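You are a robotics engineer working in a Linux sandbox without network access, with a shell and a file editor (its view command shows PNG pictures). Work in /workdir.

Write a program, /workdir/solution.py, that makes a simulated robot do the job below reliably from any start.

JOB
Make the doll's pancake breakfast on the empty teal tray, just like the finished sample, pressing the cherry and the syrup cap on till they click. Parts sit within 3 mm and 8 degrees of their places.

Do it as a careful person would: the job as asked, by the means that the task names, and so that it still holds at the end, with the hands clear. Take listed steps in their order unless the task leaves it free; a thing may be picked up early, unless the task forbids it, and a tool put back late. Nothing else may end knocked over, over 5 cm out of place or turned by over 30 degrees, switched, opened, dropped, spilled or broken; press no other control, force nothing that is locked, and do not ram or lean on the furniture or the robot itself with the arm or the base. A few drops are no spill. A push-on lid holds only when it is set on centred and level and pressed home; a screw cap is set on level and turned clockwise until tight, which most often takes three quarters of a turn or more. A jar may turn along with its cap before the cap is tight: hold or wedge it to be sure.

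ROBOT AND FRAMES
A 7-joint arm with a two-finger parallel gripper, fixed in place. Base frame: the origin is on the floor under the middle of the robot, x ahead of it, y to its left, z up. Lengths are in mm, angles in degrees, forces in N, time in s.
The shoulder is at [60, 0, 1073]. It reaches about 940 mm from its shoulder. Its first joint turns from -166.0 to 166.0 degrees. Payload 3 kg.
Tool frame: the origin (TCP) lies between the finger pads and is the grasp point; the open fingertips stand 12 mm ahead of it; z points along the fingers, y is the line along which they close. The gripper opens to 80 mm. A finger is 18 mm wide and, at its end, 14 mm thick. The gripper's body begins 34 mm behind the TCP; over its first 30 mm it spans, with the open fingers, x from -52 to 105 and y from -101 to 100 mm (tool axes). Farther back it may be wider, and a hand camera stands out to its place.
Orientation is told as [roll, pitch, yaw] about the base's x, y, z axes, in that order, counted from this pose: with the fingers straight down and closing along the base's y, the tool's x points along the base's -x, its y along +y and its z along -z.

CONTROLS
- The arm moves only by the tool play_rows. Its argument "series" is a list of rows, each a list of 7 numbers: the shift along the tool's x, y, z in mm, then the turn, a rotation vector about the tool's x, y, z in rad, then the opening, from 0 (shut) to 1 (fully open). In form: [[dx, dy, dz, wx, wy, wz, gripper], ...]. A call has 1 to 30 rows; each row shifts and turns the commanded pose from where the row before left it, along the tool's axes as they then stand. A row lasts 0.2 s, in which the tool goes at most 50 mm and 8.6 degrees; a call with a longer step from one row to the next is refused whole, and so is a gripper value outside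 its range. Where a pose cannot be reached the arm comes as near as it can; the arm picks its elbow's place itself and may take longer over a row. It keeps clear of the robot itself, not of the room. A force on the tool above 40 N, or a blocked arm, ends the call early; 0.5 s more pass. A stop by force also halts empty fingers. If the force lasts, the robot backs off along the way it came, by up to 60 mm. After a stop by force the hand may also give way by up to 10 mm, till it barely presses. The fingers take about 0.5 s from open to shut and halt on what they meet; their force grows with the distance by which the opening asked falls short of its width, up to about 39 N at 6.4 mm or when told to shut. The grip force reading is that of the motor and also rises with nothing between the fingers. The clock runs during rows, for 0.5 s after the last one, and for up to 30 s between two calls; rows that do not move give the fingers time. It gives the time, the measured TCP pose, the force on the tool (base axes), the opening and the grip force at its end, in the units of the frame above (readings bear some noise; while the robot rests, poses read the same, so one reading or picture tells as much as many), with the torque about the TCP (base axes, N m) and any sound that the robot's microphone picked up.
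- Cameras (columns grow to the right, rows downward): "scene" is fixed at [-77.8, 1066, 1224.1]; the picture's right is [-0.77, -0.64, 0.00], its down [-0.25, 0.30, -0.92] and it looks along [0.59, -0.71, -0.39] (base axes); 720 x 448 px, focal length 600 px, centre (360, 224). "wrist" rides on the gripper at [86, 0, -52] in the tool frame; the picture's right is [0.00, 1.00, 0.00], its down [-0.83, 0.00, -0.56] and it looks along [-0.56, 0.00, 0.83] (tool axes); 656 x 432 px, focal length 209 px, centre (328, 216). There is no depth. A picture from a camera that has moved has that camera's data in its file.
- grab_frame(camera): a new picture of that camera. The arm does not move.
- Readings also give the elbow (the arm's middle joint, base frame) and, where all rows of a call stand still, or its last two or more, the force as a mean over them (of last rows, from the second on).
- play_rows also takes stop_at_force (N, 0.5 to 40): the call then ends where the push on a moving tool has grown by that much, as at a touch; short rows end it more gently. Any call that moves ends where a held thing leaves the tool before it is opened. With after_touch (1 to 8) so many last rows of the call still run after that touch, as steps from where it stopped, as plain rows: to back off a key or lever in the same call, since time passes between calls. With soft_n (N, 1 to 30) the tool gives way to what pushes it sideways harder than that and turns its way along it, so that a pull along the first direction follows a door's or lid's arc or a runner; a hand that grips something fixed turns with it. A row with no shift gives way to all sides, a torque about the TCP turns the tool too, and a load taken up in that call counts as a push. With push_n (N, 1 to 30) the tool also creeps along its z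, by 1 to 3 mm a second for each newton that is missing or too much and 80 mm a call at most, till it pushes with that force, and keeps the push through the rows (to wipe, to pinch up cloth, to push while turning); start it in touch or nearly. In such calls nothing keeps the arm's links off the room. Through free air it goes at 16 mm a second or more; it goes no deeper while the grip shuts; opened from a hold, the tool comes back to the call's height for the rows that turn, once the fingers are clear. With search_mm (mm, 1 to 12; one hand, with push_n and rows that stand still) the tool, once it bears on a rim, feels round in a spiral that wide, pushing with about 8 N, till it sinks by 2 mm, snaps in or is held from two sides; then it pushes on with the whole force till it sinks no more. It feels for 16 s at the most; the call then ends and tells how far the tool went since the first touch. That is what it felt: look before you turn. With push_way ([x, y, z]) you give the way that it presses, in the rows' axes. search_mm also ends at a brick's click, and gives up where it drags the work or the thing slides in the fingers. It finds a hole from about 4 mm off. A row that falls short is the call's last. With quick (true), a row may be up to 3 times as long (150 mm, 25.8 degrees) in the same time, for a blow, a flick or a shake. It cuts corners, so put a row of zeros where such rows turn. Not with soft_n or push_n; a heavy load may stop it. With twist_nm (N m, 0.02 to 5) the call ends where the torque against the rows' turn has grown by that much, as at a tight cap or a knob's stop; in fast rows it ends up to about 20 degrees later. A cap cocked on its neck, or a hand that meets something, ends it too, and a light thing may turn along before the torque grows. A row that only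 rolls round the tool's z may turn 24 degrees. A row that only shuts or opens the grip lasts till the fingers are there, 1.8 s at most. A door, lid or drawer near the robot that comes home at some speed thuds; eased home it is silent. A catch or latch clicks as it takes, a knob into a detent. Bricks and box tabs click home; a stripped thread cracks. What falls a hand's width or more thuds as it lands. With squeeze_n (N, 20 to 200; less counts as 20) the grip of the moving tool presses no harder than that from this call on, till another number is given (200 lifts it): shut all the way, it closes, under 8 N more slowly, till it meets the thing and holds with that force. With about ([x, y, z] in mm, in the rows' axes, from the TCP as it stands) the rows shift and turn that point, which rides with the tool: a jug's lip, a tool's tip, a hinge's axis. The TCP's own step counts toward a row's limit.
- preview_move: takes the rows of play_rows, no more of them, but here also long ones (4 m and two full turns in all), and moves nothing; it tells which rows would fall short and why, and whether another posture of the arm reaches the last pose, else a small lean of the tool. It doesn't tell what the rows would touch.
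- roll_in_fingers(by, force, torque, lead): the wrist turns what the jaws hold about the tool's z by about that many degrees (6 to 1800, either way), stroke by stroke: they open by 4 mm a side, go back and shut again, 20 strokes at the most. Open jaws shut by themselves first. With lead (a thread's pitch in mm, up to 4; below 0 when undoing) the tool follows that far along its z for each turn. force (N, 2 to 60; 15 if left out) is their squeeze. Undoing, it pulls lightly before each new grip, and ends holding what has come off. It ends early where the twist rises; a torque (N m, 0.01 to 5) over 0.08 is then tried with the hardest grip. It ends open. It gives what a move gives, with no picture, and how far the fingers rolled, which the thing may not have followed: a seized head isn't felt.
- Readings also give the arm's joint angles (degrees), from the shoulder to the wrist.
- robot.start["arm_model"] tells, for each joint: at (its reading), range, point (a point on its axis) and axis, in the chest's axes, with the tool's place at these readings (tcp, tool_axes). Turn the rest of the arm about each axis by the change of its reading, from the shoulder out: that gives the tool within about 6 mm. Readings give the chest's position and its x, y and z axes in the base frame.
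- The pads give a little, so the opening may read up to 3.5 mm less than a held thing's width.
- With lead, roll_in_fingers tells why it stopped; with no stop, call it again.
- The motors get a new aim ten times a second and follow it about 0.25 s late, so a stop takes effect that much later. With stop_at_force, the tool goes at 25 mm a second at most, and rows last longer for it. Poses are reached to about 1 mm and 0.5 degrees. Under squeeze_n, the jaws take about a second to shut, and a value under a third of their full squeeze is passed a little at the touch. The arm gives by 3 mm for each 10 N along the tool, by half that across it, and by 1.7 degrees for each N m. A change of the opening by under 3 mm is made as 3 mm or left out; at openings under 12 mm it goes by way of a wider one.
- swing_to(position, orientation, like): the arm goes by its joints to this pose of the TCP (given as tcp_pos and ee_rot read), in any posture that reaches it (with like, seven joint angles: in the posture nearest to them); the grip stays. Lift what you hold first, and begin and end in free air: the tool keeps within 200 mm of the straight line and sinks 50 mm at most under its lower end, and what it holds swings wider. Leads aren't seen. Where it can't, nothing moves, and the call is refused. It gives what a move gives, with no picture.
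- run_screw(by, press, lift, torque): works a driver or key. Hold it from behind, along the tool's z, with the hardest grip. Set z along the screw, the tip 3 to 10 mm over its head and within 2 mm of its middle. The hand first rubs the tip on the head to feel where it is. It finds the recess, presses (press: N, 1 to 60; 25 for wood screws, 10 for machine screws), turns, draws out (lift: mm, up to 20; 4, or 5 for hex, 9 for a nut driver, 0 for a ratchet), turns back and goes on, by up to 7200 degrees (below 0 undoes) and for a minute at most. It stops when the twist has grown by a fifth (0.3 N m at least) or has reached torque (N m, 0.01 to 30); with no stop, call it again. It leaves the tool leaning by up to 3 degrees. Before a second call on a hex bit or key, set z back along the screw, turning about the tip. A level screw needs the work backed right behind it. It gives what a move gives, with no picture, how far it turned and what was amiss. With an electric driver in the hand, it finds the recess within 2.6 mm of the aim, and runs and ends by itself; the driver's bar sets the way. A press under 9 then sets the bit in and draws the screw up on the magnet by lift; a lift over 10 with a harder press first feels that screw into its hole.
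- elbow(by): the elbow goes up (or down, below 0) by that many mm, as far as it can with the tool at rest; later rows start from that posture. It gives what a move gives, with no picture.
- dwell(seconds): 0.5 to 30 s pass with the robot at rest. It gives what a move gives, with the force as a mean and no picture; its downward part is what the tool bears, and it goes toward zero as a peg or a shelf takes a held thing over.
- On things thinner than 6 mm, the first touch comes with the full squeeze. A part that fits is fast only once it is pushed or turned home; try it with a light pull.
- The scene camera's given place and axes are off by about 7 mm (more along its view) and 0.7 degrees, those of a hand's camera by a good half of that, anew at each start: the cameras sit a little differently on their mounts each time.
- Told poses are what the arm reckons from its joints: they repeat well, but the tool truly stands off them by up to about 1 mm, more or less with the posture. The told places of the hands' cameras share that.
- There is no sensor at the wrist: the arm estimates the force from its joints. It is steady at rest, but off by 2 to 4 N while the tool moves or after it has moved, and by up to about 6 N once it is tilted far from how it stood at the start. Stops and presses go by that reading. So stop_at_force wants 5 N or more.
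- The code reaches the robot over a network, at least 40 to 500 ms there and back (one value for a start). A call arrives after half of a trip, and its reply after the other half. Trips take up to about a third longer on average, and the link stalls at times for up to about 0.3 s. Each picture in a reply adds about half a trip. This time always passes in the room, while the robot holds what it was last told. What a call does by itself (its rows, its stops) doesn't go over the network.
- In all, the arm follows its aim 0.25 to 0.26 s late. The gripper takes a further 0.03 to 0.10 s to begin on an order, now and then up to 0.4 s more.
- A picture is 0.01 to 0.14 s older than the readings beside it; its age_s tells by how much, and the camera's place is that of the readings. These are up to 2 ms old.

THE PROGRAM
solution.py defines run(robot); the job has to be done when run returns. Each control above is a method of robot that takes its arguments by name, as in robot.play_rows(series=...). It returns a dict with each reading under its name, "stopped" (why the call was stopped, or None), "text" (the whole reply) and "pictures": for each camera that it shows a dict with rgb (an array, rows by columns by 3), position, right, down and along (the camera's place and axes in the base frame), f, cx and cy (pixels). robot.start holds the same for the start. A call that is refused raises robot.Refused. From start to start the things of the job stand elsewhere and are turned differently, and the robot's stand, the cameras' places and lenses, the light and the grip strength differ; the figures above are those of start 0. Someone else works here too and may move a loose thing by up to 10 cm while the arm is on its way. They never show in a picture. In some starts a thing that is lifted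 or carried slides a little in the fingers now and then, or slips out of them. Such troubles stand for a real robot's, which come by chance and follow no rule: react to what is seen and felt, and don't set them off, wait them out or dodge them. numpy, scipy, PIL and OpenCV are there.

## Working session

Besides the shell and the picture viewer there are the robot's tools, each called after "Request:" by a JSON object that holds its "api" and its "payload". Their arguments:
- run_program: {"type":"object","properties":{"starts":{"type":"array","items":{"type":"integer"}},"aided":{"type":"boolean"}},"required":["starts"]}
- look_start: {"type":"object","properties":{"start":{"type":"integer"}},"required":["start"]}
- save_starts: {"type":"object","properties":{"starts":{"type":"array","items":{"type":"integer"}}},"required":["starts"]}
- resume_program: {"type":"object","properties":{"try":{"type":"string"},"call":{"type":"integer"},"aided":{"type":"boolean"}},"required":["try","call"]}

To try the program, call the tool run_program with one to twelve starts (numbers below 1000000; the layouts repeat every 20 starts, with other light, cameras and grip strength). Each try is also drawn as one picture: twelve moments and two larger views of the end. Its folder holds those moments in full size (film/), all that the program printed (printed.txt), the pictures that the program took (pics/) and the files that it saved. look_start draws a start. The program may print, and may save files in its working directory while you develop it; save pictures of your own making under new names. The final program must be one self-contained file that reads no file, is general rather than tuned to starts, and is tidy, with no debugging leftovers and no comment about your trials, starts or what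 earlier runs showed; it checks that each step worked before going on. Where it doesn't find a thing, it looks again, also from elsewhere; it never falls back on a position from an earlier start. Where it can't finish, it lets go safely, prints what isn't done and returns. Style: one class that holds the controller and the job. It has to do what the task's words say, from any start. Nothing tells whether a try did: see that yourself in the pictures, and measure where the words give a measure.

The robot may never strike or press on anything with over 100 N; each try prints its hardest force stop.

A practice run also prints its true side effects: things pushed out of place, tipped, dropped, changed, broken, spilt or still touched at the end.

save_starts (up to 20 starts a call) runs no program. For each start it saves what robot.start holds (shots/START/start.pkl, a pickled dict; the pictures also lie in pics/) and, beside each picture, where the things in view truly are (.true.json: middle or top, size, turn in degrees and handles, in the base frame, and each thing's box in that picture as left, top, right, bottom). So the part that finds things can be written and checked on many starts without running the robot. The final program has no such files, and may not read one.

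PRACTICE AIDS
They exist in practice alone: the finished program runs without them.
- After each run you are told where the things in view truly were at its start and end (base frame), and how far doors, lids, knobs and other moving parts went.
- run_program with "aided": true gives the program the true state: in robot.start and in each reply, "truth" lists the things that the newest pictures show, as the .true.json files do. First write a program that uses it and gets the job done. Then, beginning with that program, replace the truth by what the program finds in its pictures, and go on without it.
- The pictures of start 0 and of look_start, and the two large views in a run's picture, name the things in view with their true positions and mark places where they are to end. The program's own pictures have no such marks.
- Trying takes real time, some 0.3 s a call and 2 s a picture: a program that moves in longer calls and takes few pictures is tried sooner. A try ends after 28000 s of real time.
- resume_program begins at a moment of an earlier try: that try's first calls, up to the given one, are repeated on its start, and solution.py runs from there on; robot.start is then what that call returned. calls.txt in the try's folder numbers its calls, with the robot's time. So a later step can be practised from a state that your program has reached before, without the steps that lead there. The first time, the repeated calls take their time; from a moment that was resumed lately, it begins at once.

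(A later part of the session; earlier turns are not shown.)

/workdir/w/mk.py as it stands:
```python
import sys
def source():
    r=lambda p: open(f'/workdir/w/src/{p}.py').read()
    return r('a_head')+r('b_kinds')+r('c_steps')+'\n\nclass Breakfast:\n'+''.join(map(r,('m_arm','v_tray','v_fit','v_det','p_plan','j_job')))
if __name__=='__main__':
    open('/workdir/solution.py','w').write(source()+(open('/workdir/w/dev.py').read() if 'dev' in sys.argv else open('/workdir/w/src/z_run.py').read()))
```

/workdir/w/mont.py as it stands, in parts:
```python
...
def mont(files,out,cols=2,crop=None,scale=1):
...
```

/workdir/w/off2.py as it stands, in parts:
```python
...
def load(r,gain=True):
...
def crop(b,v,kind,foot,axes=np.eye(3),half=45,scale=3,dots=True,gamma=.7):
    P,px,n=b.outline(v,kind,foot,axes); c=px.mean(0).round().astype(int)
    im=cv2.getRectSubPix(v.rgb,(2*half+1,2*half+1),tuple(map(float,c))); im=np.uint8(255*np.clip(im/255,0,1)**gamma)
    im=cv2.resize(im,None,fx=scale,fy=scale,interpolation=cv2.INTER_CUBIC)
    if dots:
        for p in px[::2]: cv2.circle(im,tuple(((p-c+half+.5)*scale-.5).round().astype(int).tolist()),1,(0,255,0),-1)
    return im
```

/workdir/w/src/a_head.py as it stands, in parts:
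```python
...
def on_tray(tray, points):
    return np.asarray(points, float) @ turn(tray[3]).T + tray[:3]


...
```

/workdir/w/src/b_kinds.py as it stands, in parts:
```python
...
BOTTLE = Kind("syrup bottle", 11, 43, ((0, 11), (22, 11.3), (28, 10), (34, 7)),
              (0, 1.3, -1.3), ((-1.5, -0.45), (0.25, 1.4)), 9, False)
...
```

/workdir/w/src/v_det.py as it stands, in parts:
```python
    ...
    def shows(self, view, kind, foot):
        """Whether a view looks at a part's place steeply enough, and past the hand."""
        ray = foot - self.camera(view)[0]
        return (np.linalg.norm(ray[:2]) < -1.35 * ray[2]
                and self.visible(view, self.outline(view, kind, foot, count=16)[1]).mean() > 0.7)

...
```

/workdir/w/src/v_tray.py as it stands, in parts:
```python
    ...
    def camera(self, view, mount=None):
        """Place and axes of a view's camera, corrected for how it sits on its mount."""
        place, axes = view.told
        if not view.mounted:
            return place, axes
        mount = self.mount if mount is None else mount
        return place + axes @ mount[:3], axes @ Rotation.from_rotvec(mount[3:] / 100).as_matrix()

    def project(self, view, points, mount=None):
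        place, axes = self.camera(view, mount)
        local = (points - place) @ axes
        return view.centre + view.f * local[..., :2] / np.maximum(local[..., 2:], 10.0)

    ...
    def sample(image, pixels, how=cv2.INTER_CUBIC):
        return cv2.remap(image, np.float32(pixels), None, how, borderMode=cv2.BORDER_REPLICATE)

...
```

View /workdir/start0/pics/000_scene.png

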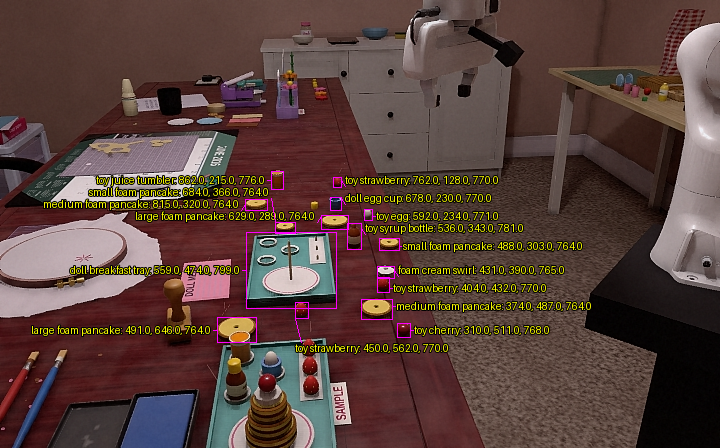

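View /workdir/runs/010_start1/film.png

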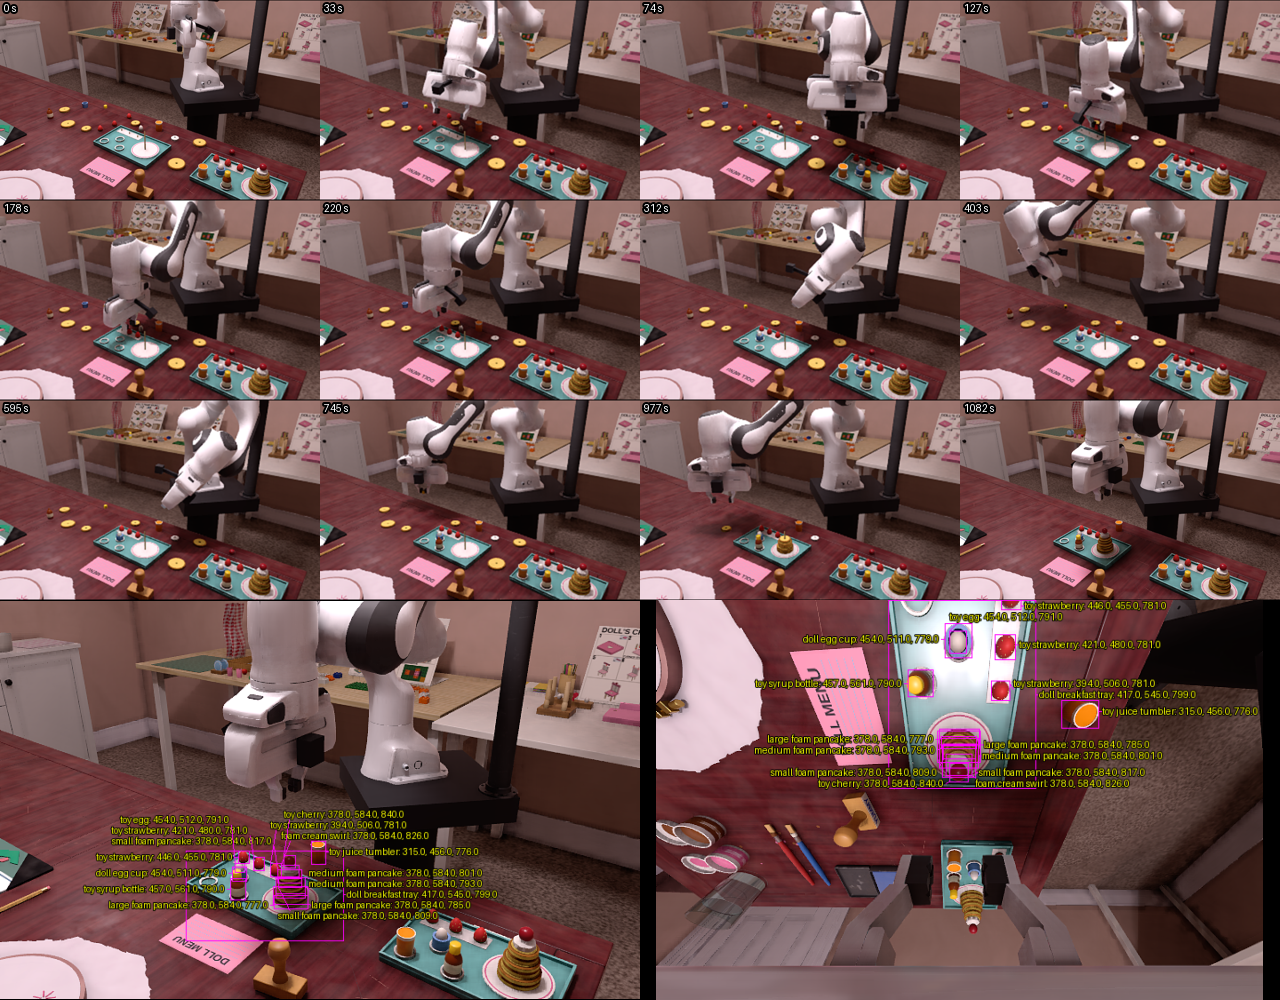

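```bash
cd /workdir; ls runs/010_start1/film; cat shots/0/pics/000_scene.true.json | head -c 2500; echo; sed -n 1,60p runs/010_start1/moves.txt | cut -c1-200 | tail -30
```

```text
00_0s.png
01_33s.png
02_74s.png
03_127s.png
04_178s.png
05_220s.png
06_312s.png
07_403s.png
08_595s.png
09_745s.png
10_977s.png
11_1082s.png
{"time_s": 0.0, "things": [{"name": "doll breakfast tray", "centre": [559.0, 474.0, 799.0], "size": [220.0, 130.0, 79.0], "yaw": -45.0, "tilt": 0, "foot_top_z": [760.0, 839.0], "box": [246, 232, 336, 308]}, {"name": "large foam pancake", "centre": [491.0, 646.0, 764.0], "size": [52.0, 52.0, 8.0], "yaw": -106.0, "tilt": 0, "foot_top_z": [760.0, 768.0], "box": [217, 317, 256, 342]}, {"name": "large foam pancake", "centre": [629.0, 289.0, 764.0], "size": [52.0, 52.0, 8.0], "yaw": -2.0, "tilt": 0, "foot_top_z": [760.0, 768.0], "box": [321, 215, 348, 229]}, {"name": "medium foam pancake", "centre": [815.0, 320.0, 764.0], "size": [44.0, 44.0, 8.0], "yaw": -119.0, "tilt": 0, "foot_top_z": [760.0, 768.0], "box": [245, 199, 267, 210]}, {"name": "medium foam pancake", "centre": [374.0, 487.0, 764.0], "size": [44.0, 44.0, 8.0], "yaw": -23.0, "tilt": 0, "foot_top_z": [760.0, 768.0], "box": [361, 299, 392, 319]}, {"name": "small foam pancake", "centre": [684.0, 366.0, 764.0], "size": [36.0, 36.0, 8.0], "yaw": -90.0, "tilt": 0, "foot_top_z": [760.0, 768.0], "box": [275, 222, 295, 233]}, {"name": "small foam pancake", "centre": [488.0, 303.0, 764.0], "size": [36.0, 36.0, 8.0], "yaw": -147.0, "tilt": 0, "foot_top_z": [760.0, 768.0], "box": [379, 238, 399, 250]}, {"name": "foam cream swirl", "centre": [431.0, 390.0, 765.0], "size": [27.0, 27.0, 10.0], "yaw": 100.0, "tilt": 0, "foot_top_z": [760.0, 770.0], "box": [377, 266, 394, 278]}, {"name": "toy strawberry", "centre":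 [404.0, 432.0, 770.0], "size": [18.0, 18.0, 20.0], "yaw": 134.0, "tilt": 0, "foot_top_z": [760.0, 781.0], "box": [377, 277, 389, 292]}, {"name": "toy strawberry", "centre": [450.0, 562.0, 770.0], "size": [18.0, 18.0, 20.0], "yaw": -163.0, "tilt": 0, "foot_top_z": [760.0, 781.0], "box": [295, 302, 308, 318]}, {"name": "toy strawberry", "centre": [762.0, 128.0, 770.0], "size": [18.0, 18.0, 20.0], "yaw": 131.0, "tilt": 0, "foot_top_z": [760.0, 781.0], "box": [333, 177, 341, 187]}, {"name": "doll egg cup", "centre": [678.0, 230.0, 770.0], "size": [24.0, 24.0, 20.0], "yaw": 130.0, "tilt": 0, "foot_top_z": [760.0, 780.0], "box": [330, 197, 341, 210]}, {"name": "toy egg", "centre": [592.0, 234.0, 771.0], "size": [16.0, 16.0, 22.0], "yaw": -69.0, "tilt": 0, "foot_top_z": [760.0, 781.0], "box": [364, 209, 372, 220]}, {"name": "toy juice tumbler", "centre": [862.0, 215.0, 776.0], "size": [24.0, 24.0, 33.0], "yaw": 95.0, "tilt": 0, "foot_top_z": [760.0, 793.0], "box": [271, 171, 283, 189]}, {"name": "toy syrup bottle
53 12 6.0 134.2 [394.9, 506.5, 788.5] [-0.1, 0.0, -128.5] [1.0, 1.3, 5.7] 16.6 21.8 None [] | strawberry [-0.3,0.4,6.5] tilt 3 yaw 65.0
54 3 None 135.8 [394.9, 506.5, 787.5] [-0.1, 0.0, -128.5] [1.7, 1.2, 2.3] 24.7 0.0 None [] 
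55 4 None 137.5 [394.7, 506.2, 807.2] [-0.1, 0.1, -128.5] [0.4, 0.3, 3.0] 24.7 0.1 None [] 
56 3 None 139.1 [394.9, 506.1, 846.0] [-0.1, 0.1, -128.5] [-2.1, 1.1, 1.8] 24.7 0.1 None [] 
58 3 None 141.4 [395.1, 505.9, 880.8] [-0.1, 0.1, -128.5] [-1.9, 2.1, 0.8] 24.7 0.1 None [] 
59 18 None 146.0 [475.4, 496.1, 880.3] [0.2, 0.1, 122.6] [0.5, -0.4, 2.3] 27.6 0.0 None [] 
61 4 None 148.6 [521.9, 424.0, 880.7] [0.2, 0.1, 122.7] [0.6, 0.8, 2.0] 27.6 0.1 None [] 
62 3 None 150.2 [522.5, 424.0, 828.9] [0.2, 0.1, 122.6] [0.7, 1.3, 2.3] 27.6 0.1 None [] 
64 2 None 152.9 [522.1, 424.0, 799.5] [0.2, 0.1, 122.6] [-0.2, 2.0, 2.0] 27.6 0.1 None [] 
65 7 6.0 155.3 [522.5, 424.5, 782.8] [0.2, 0.1, 122.6] [-0.3, 2.0, 0.7] 27.6 0.0 None [] 
66 5 6.0 157.3 [522.8, 424.3, 777.8] [0.2, 0.1, 122.7] [-1.1, 0.9, 2.1] 27.6 0.1 None [] 
67 3 None 159.2 [522.7, 424.5, 777.8] [-0.1, -0.2, 122.7] [-0.6, 0.4, 2.6] 16.9 21.1 None [] 
69 4 None 161.8 [522.4, 423.9, 811.0] [-0.1, -0.2, 122.7] [1.0, 1.5, 0.3] 16.9 21.4 None [] | strawberry [-0.3,0.3,7.0] tilt 3 yaw 133.0
70 29 None 168.7 [420.7, 481.3, 810.6] [0.2, -0.2, -41.7] [0.0, -0.3, 1.8] 16.9 21.9 None [] | strawberry [-0.4,-0.0,6.6] tilt 3 yaw -32.0
72 4 None 171.2 [420.8, 481.5, 804.2] [0.2, -0.2, -42.1] [0.3, 2.0, 1.2] 16.9 21.6 None [] | strawberry [-0.5,-0.3,7.2] tilt 3 yaw -32.0
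73 11 6.0 174.3 [420.3, 480.5, 790.4] [0.1, -0.2, -42.2] [0.7, 1.7, 1.2] 16.9 21.0 None [] | strawberry [-0.8,0.1,7.4] tilt 3 yaw -32.0
74 3 None 175.9 [420.4, 480.5, 790.5] [-0.1, 0.2, -42.1] [-0.4, -0.4, 1.8] 24.7 0.0 None [] 
75 4 None 177.7 [420.5, 481.3, 809.9] [0.0, 0.2, -41.7] [-1.3, 1.5, 0.7] 24.7 0.0 None [] 
76 3 None 179.2 [420.7, 481.1, 846.5] [0.0, 0.2, -41.7] [0.1, 0.1, 0.3] 24.7 0.1 None [] 
78 3 None 181.6 [420.1, 481.1, 880.6] [0.0, 0.2, -41.7] [-0.4, 0.3, 1.4] 24.7 0.1 None [] 
79 21 None 186.8 [416.2, 431.1, 880.7] [-0.1, -0.1, 89.1] [-0.6, 1.4, 1.8] 27.8 0.0 None [] 
81 4 None 189.2 [415.5, 344.5, 880.7] [-0.1, -0.2, 89.0] [-0.1, 0.2, 2.1] 27.8 0.0 None [] 
82 3 None 190.8 [415.3, 345.3, 828.1] [0.0, 0.0, 89.0] [0.1, 0.6, 1.2] 27.8 0.0 None [] 
84 2 None 193.6 [415.6, 345.1, 798.7] [0.0, 0.0, 89.0] [-0.9, 1.6, 1.6] 27.8 0.1 None [] 
85 7 6.0 196.0 [415.6, 344.7, 782.7] [0.0, 0.0, 89.0] [-0.4, 0.8, 1.5] 27.8 0.1 None [] 
86 5 6.0 197.9 [415.4, 345.1, 777.0] [0.0, 0.0, 89.0] [-0.9, 2.5, 1.4] 27.8 0.1 None [] 
87 3 None 199.9 [415.4, 345.1, 777.0] [0.0, 0.0, 89.5] [0.3, 2.5, 1.9] 16.6 21.6 None [] 
89 4 None 202.5 [415.4, 344.7, 818.3] [0.0, 0.0, 89.5] [-1.6, -0.4, 1.2] 16.6 22.2 None [] | strawberry [-0.3,0.4,6.3] tilt 0 yaw 11.0
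90 23 None 208.1 [446.0, 455.3, 818.8] [0.1, 0.2, -45.1] [-0.6, 3.5, 0.9] 16.6 22.3 None [] | strawberry [-0.2,-0.2,6.8] tilt 0 yaw -124.0
91 2 None 209.4 [446.0, 455.3, 810.4] [-0.3, -0.1, -45.5] [-0.7, 0.9, 1.0] 16.6 22.3 None [] | strawberry [-0.2,-0.2,6.4] tilt 0 yaw -124.0
```

```bash
cd /workdir/w; cat > u1.py <<'E'
from off2 import *
b,V,d=load('010_start1')
T={t['name']:t for t in d['truth0']}
t=T['toy syrup bottle']; print(t)
foot=np.r_[t['centre'][:2],760.]
ims=[]
for i in range(len(d['views'])):
    if i>110: break
    m=d['views'][i]
    if 18<=i<105: continue
    v=V(i)
    if b.shows(v,BOTTLE,foot) or i in(106,107,108,109):
        f=foot
        if i in (108,109): f=b.tcp+b.tool@m['held']['foot']
        if i==110: f=on_tray(b.tray,(16,40,9))
        ims.append(crop(b,v,BOTTLE,f,half=50,scale=3)); print(i,np.round(b.camera(v)[0]-f))
v=V(110); ims.append(crop(b,v,BOTTLE,on_tray(b.tray,(16,40,9)),half=50))
for i in range(8,18):
    v=V(i); f=on_tray(b.samples[0],(16,40,9))
    if b.shows(v,BOTTLE,f): ims.append(crop(b,v,BOTTLE,f,half=50))
mont(ims[:12],'a.png',4)
E
cat mont.py; python u1.py
```

```text
import sys
from PIL import Image
def mont(files,out,cols=2,crop=None,scale=1):
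    ims=[Image.open(f).convert('RGB') if isinstance(f,str) else Image.fromarray(f) for f in files]
    if crop: ims=[i.crop(crop) for i in ims]
    if scale!=1: ims=[i.resize((int(i.width*scale),int(i.height*scale)),Image.BICUBIC) for i in ims]
    w=max(i.width for i in ims);h=max(i.height for i in ims)
    W=Image.new('RGB',(w*cols,h*((len(ims)+cols-1)//cols)))
    for k,i in enumerate(ims): W.paste(i,((k%cols)*w,(k//cols)*h))
    W.save(out)
{'name': 'toy syrup bottle', 'centre': [716.0, 296.0, 781.0], 'size': [22.0, 22.0, 43.0], 'yaw': -10.0, 'tilt': 0, 'foot_top_z': [760.0, 803.0]}
0 [-378.  143.  344.]
11 [-216.  -21.  232.]
13 [  7. -25. 232.]
14 [-105.   87.  232.]
15 [-224.  207.  231.]
106 [-45. -19. 188.]
107 [-70. -10. 137.]
108 [-72. -11.  90.]
109 [-64. -35.  90.]
```

View /workdir/w/a.png

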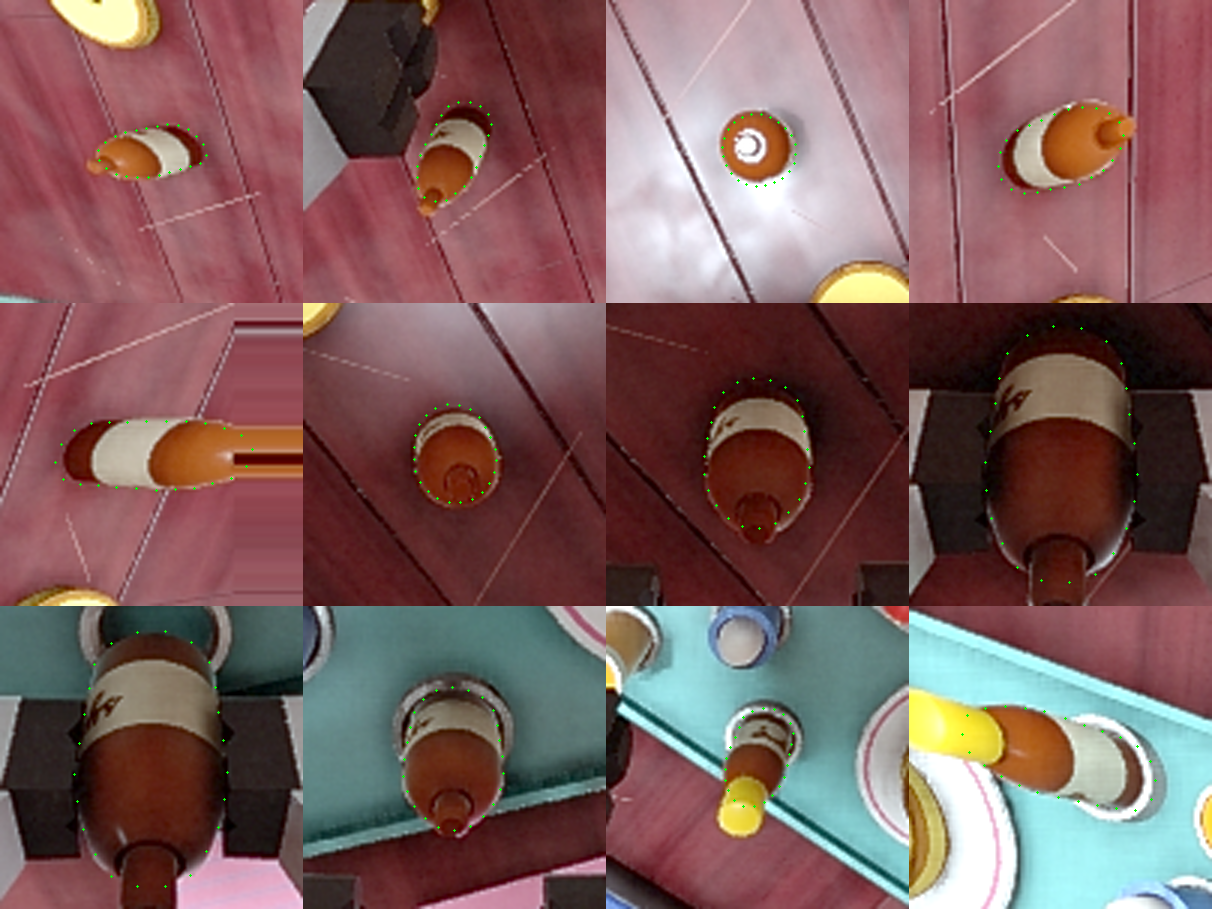

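```bash
cd /workdir/w; cat > u2.py <<'E'
from off2 import *
b,V,d=load('010_start1')
foot=np.array([716.2,296,760.])
def unwrap(v,foot,r=11.1,z=np.arange(34,-3,-.25),az=np.arange(0,360,1.5)):
    a=np.radians(az); P=foot+np.stack(np.broadcast_arrays(r*np.cos(a)[None],r*np.sin(a)[None],z[:,None]),-1)
    im=b.sample(v.rgb,b.project(v,P)); c=b.camera(v)[0]-foot
    facing=(np.cos(a)*c[0]+np.sin(a)*c[1])>r*1.5
    im=np.uint8(255*np.clip(im*facing[None,:,None]/255,0,1)**.7)
    for zz in (0,10,20,30): im[int((34-zz)*4),::4]=(0,255,0)
    for aa in (90,180,270): im[::4,int(aa/1.5)]=(0,255,255)
    return im
ims=[unwrap(V(i),foot) for i in (0,11,12,14,15,106,107,108)]
for i in range(8,18):
    v=V(i); f=on_tray(b.samples[0],(16,40,9))
    if b.shows(v,BOTTLE,f): ims.append(unwrap(v,f))
print(b.samples[0])
mont(ims[:12],'a.png',3,scale=1.6)
E
python u2.py
```

```text
[151.95 761.05 760.37 314.52]
```

View /workdir/w/a.png

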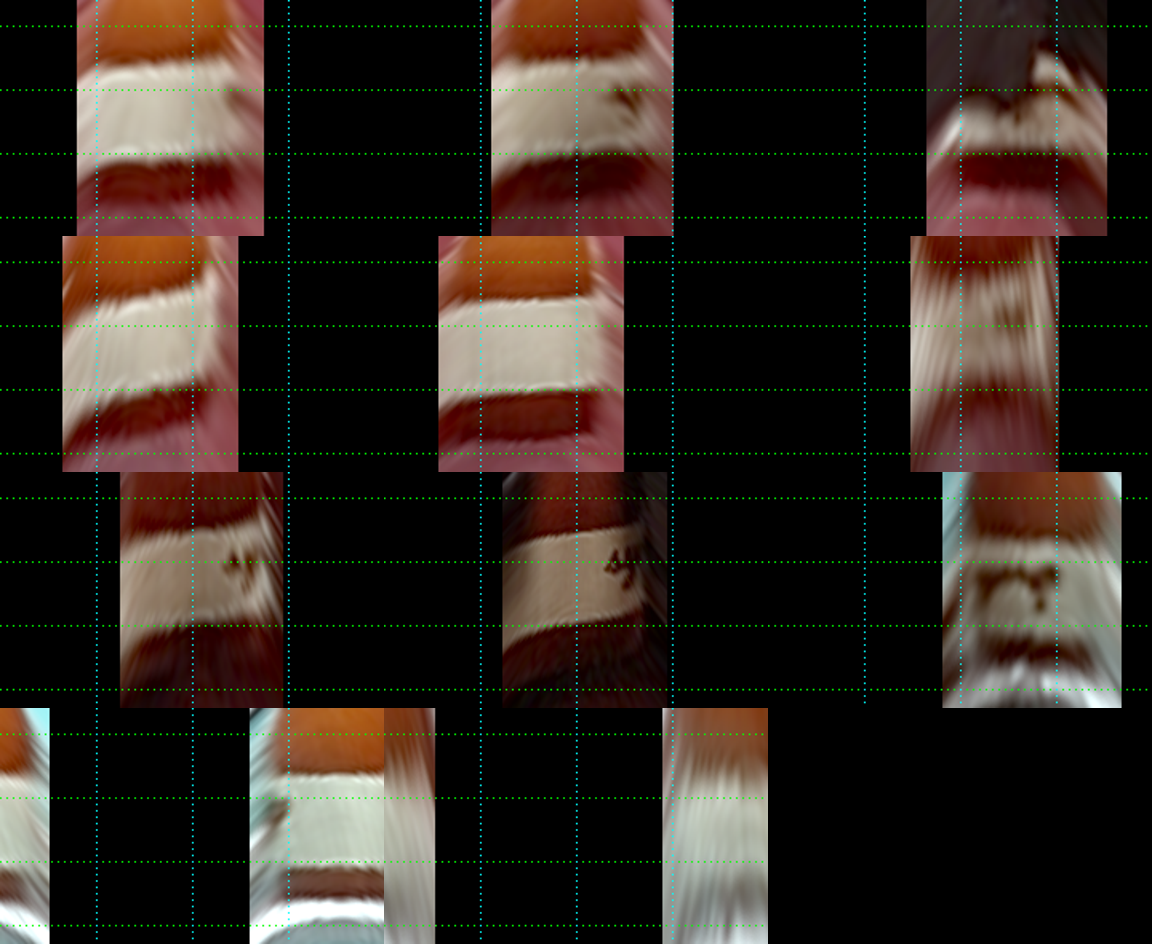

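```bash
cd /workdir; for n in 333 418 437 456 476; do awk -v n=$n '$1>=n && $1<=n+5' runs/010_start1/moves.txt | cut -c1-190; echo; done; awk '$1>=312 && $1<=318' runs/010_start1/moves.txt | cut -c1-190
```

```text
333 13 None 793.0 [378.5, 583.5, 866.0] [0.1, -0.1, 136.5] [-0.3, 2.1, 2.0] 43.2 5.7 None [] | large pancake [0.7,0.0,8.0] tilt 1 yaw 153.0
335 4 None 795.5 [378.3, 583.2, 858.7] [0.2, -0.1, 136.5] [-2.0, 2.3, 1.5] 43.2 5.2 None [] | large pancake [0.7,-0.4,7.7] tilt 1 yaw 153.0
336 30 6.0 799.5 [377.9, 583.4, 839.4] [0.1, -0.1, 136.5] [-0.1, 2.7, 2.1] 43.2 5.5 stopped in row 15: the force on the tool changed by as much as was asked; the commanded pose now lies on t
337 3 None 801.3 [377.8, 583.4, 839.4] [0.1, -0.1, 136.5] [0.3, 2.3, 1.8] 59.0 0.1 None [] 
338 4 None 803.1 [378.4, 583.3, 859.8] [0.1, -0.1, 136.5] [0.0, 1.8, 1.8] 59.0 0.1 None [] 

419 4 None 963.2 [379.4, 583.7, 857.6] [0.0, 0.0, 136.3] [-1.1, 2.3, 1.9] 29.6 5.5 None [] | small pancake [-0.5,0.1,7.6] tilt 1 yaw 3.0
420 27 6.0 966.0 [378.7, 583.7, 846.7] [0.0, 0.0, 136.3] [0.0, 2.1, 4.4] 29.6 5.6 stopped in row 9: the force on the tool changed by as much as was asked; the commanded pose now lies on the 
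421 3 None 967.9 [378.7, 583.7, 846.8] [0.0, 0.0, 136.3] [0.1, 2.3, 4.3] 42.6 0.0 None [] 
422 4 None 969.6 [378.0, 583.8, 867.2] [0.0, 0.0, 136.3] [-1.3, 2.4, 1.7] 42.6 0.0 None [] 
423 2 None 971.0 [379.0, 583.5, 880.3] [0.0, 0.0, 136.3] [-0.7, -0.4, 1.5] 42.6 0.1 None [] 

438 4 None 997.4 [378.8, 584.5, 858.2] [0.0, -0.1, 121.1] [-0.1, 1.1, 3.3] 30.2 6.0 None [] | small pancake [0.5,0.1,8.2] tilt 0 yaw -1.0
439 24 6.0 1000.1 [378.6, 584.7, 847.7] [0.0, -0.1, 121.1] [-0.9, 0.7, 3.1] 29.9 5.8 stopped in row 9: the force on the tool changed by as much as was asked; the commanded pose now lies on t
440 3 None 1001.9 [378.6, 584.7, 847.7] [0.0, -0.1, 121.1] [-0.6, 1.0, 2.8] 42.9 0.0 None [] 
441 4 None 1003.7 [378.8, 584.7, 867.9] [0.0, -0.1, 121.6] [-1.2, 1.4, 1.2] 42.9 0.1 None [] 
442 2 None 1005.0 [378.7, 584.5, 888.4] [0.0, -0.1, 121.6] [-0.9, 2.7, 1.1] 42.9 0.1 None [] 

457 4 None 1031.6 [377.6, 583.7, 858.1] [-0.2, 0.4, 136.2] [-0.5, 1.0, 1.6] 22.9 4.0 None [] | cream [-0.7,0.2,6.1] tilt 2 yaw 150.0
458 17 6.0 1035.9 [378.2, 583.7, 835.8] [0.1, 0.0, 136.2] [-1.3, 3.7, 2.3] 22.9 3.2 None [] | cream [-0.4,-0.1,6.8] tilt 2 yaw 150.0
459 3 None 1037.7 [378.2, 583.7, 835.9] [0.1, 0.0, 136.7] [-1.7, 2.1, 1.5] 33.8 0.1 None [] 
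460 4 None 1039.5 [378.5, 583.5, 856.1] [0.1, 0.0, 136.7] [0.5, 0.8, 1.3] 33.8 0.0 None [] 
461 3 None 1041.0 [378.0, 583.7, 896.3] [0.0, 0.0, 136.3] [-0.1, -0.1, 1.4] 33.8 0.0 None [] 

477 4 None 1071.1 [377.5, 583.8, 859.4] [-0.3, 0.0, 136.3] [-1.6, 1.7, 0.9] 15.6 25.9 None [] | cherry [-0.5,0.2,5.4] tilt 0 yaw -66.0
478 12 6.0 1074.7 [378.3, 583.6, 845.7] [-0.3, 0.0, 136.3] [-1.2, 1.5, 0.3] 15.6 26.1 stopped in row 12: the force on the tool changed by as much as was asked; the commanded pose now lies on
479 3 None 1076.5 [378.3, 583.6, 845.7] [-0.3, 0.0, 136.3] [-0.5, 2.7, 0.2] 25.5 0.1 None [] 
480 4 None 1078.2 [377.9, 583.4, 865.8] [-0.3, 0.0, 136.3] [0.0, 3.3, 0.1] 25.5 0.1 None [] 
481 3 None 1079.8 [377.6, 583.4, 906.2] [0.0, 0.2, 136.3] [-2.1, 0.7, 0.2] 25.5 0.1 None [] 

312 20 None 749.7 [457.9, 561.7, 840.8] [0.1, 0.0, 15.0] [0.9, 0.1, 1.9] 12.5 24.5 None [] 
314 4 None 752.4 [457.1, 562.1, 834.4] [0.2, 0.1, 15.0] [1.2, -1.5, 0.6] 12.5 24.6 None [] 
315 13 6.0 755.7 [457.8, 562.2, 821.0] [0.2, 0.1, 15.0] [-1.7, -0.3, 2.8] 12.5 24.4 stopped in row 12: the force on the tool changed by as much as was asked; the commanded pose now lies on t
316 16 12 758.6 [458.2, 563.0, 819.7] [-0.5, -0.2, 14.6] [-0.6, 2.1, 2.9] 12.5 24.2 stopped in row 10: the force on the tool changed by as much as was asked; the commanded pose now lies on t
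317 3 None 760.4 [457.3, 561.7, 818.6] [-0.4, -0.2, 14.5] [-0.5, 1.7, 2.4] 20.3 0.0 None [] 
318 4 None 762.1 [457.1, 562.0, 838.8] [0.3, 0.0, 14.6] [-0.1, 1.3, 0.1] 20.3 0.1 None [] 
```

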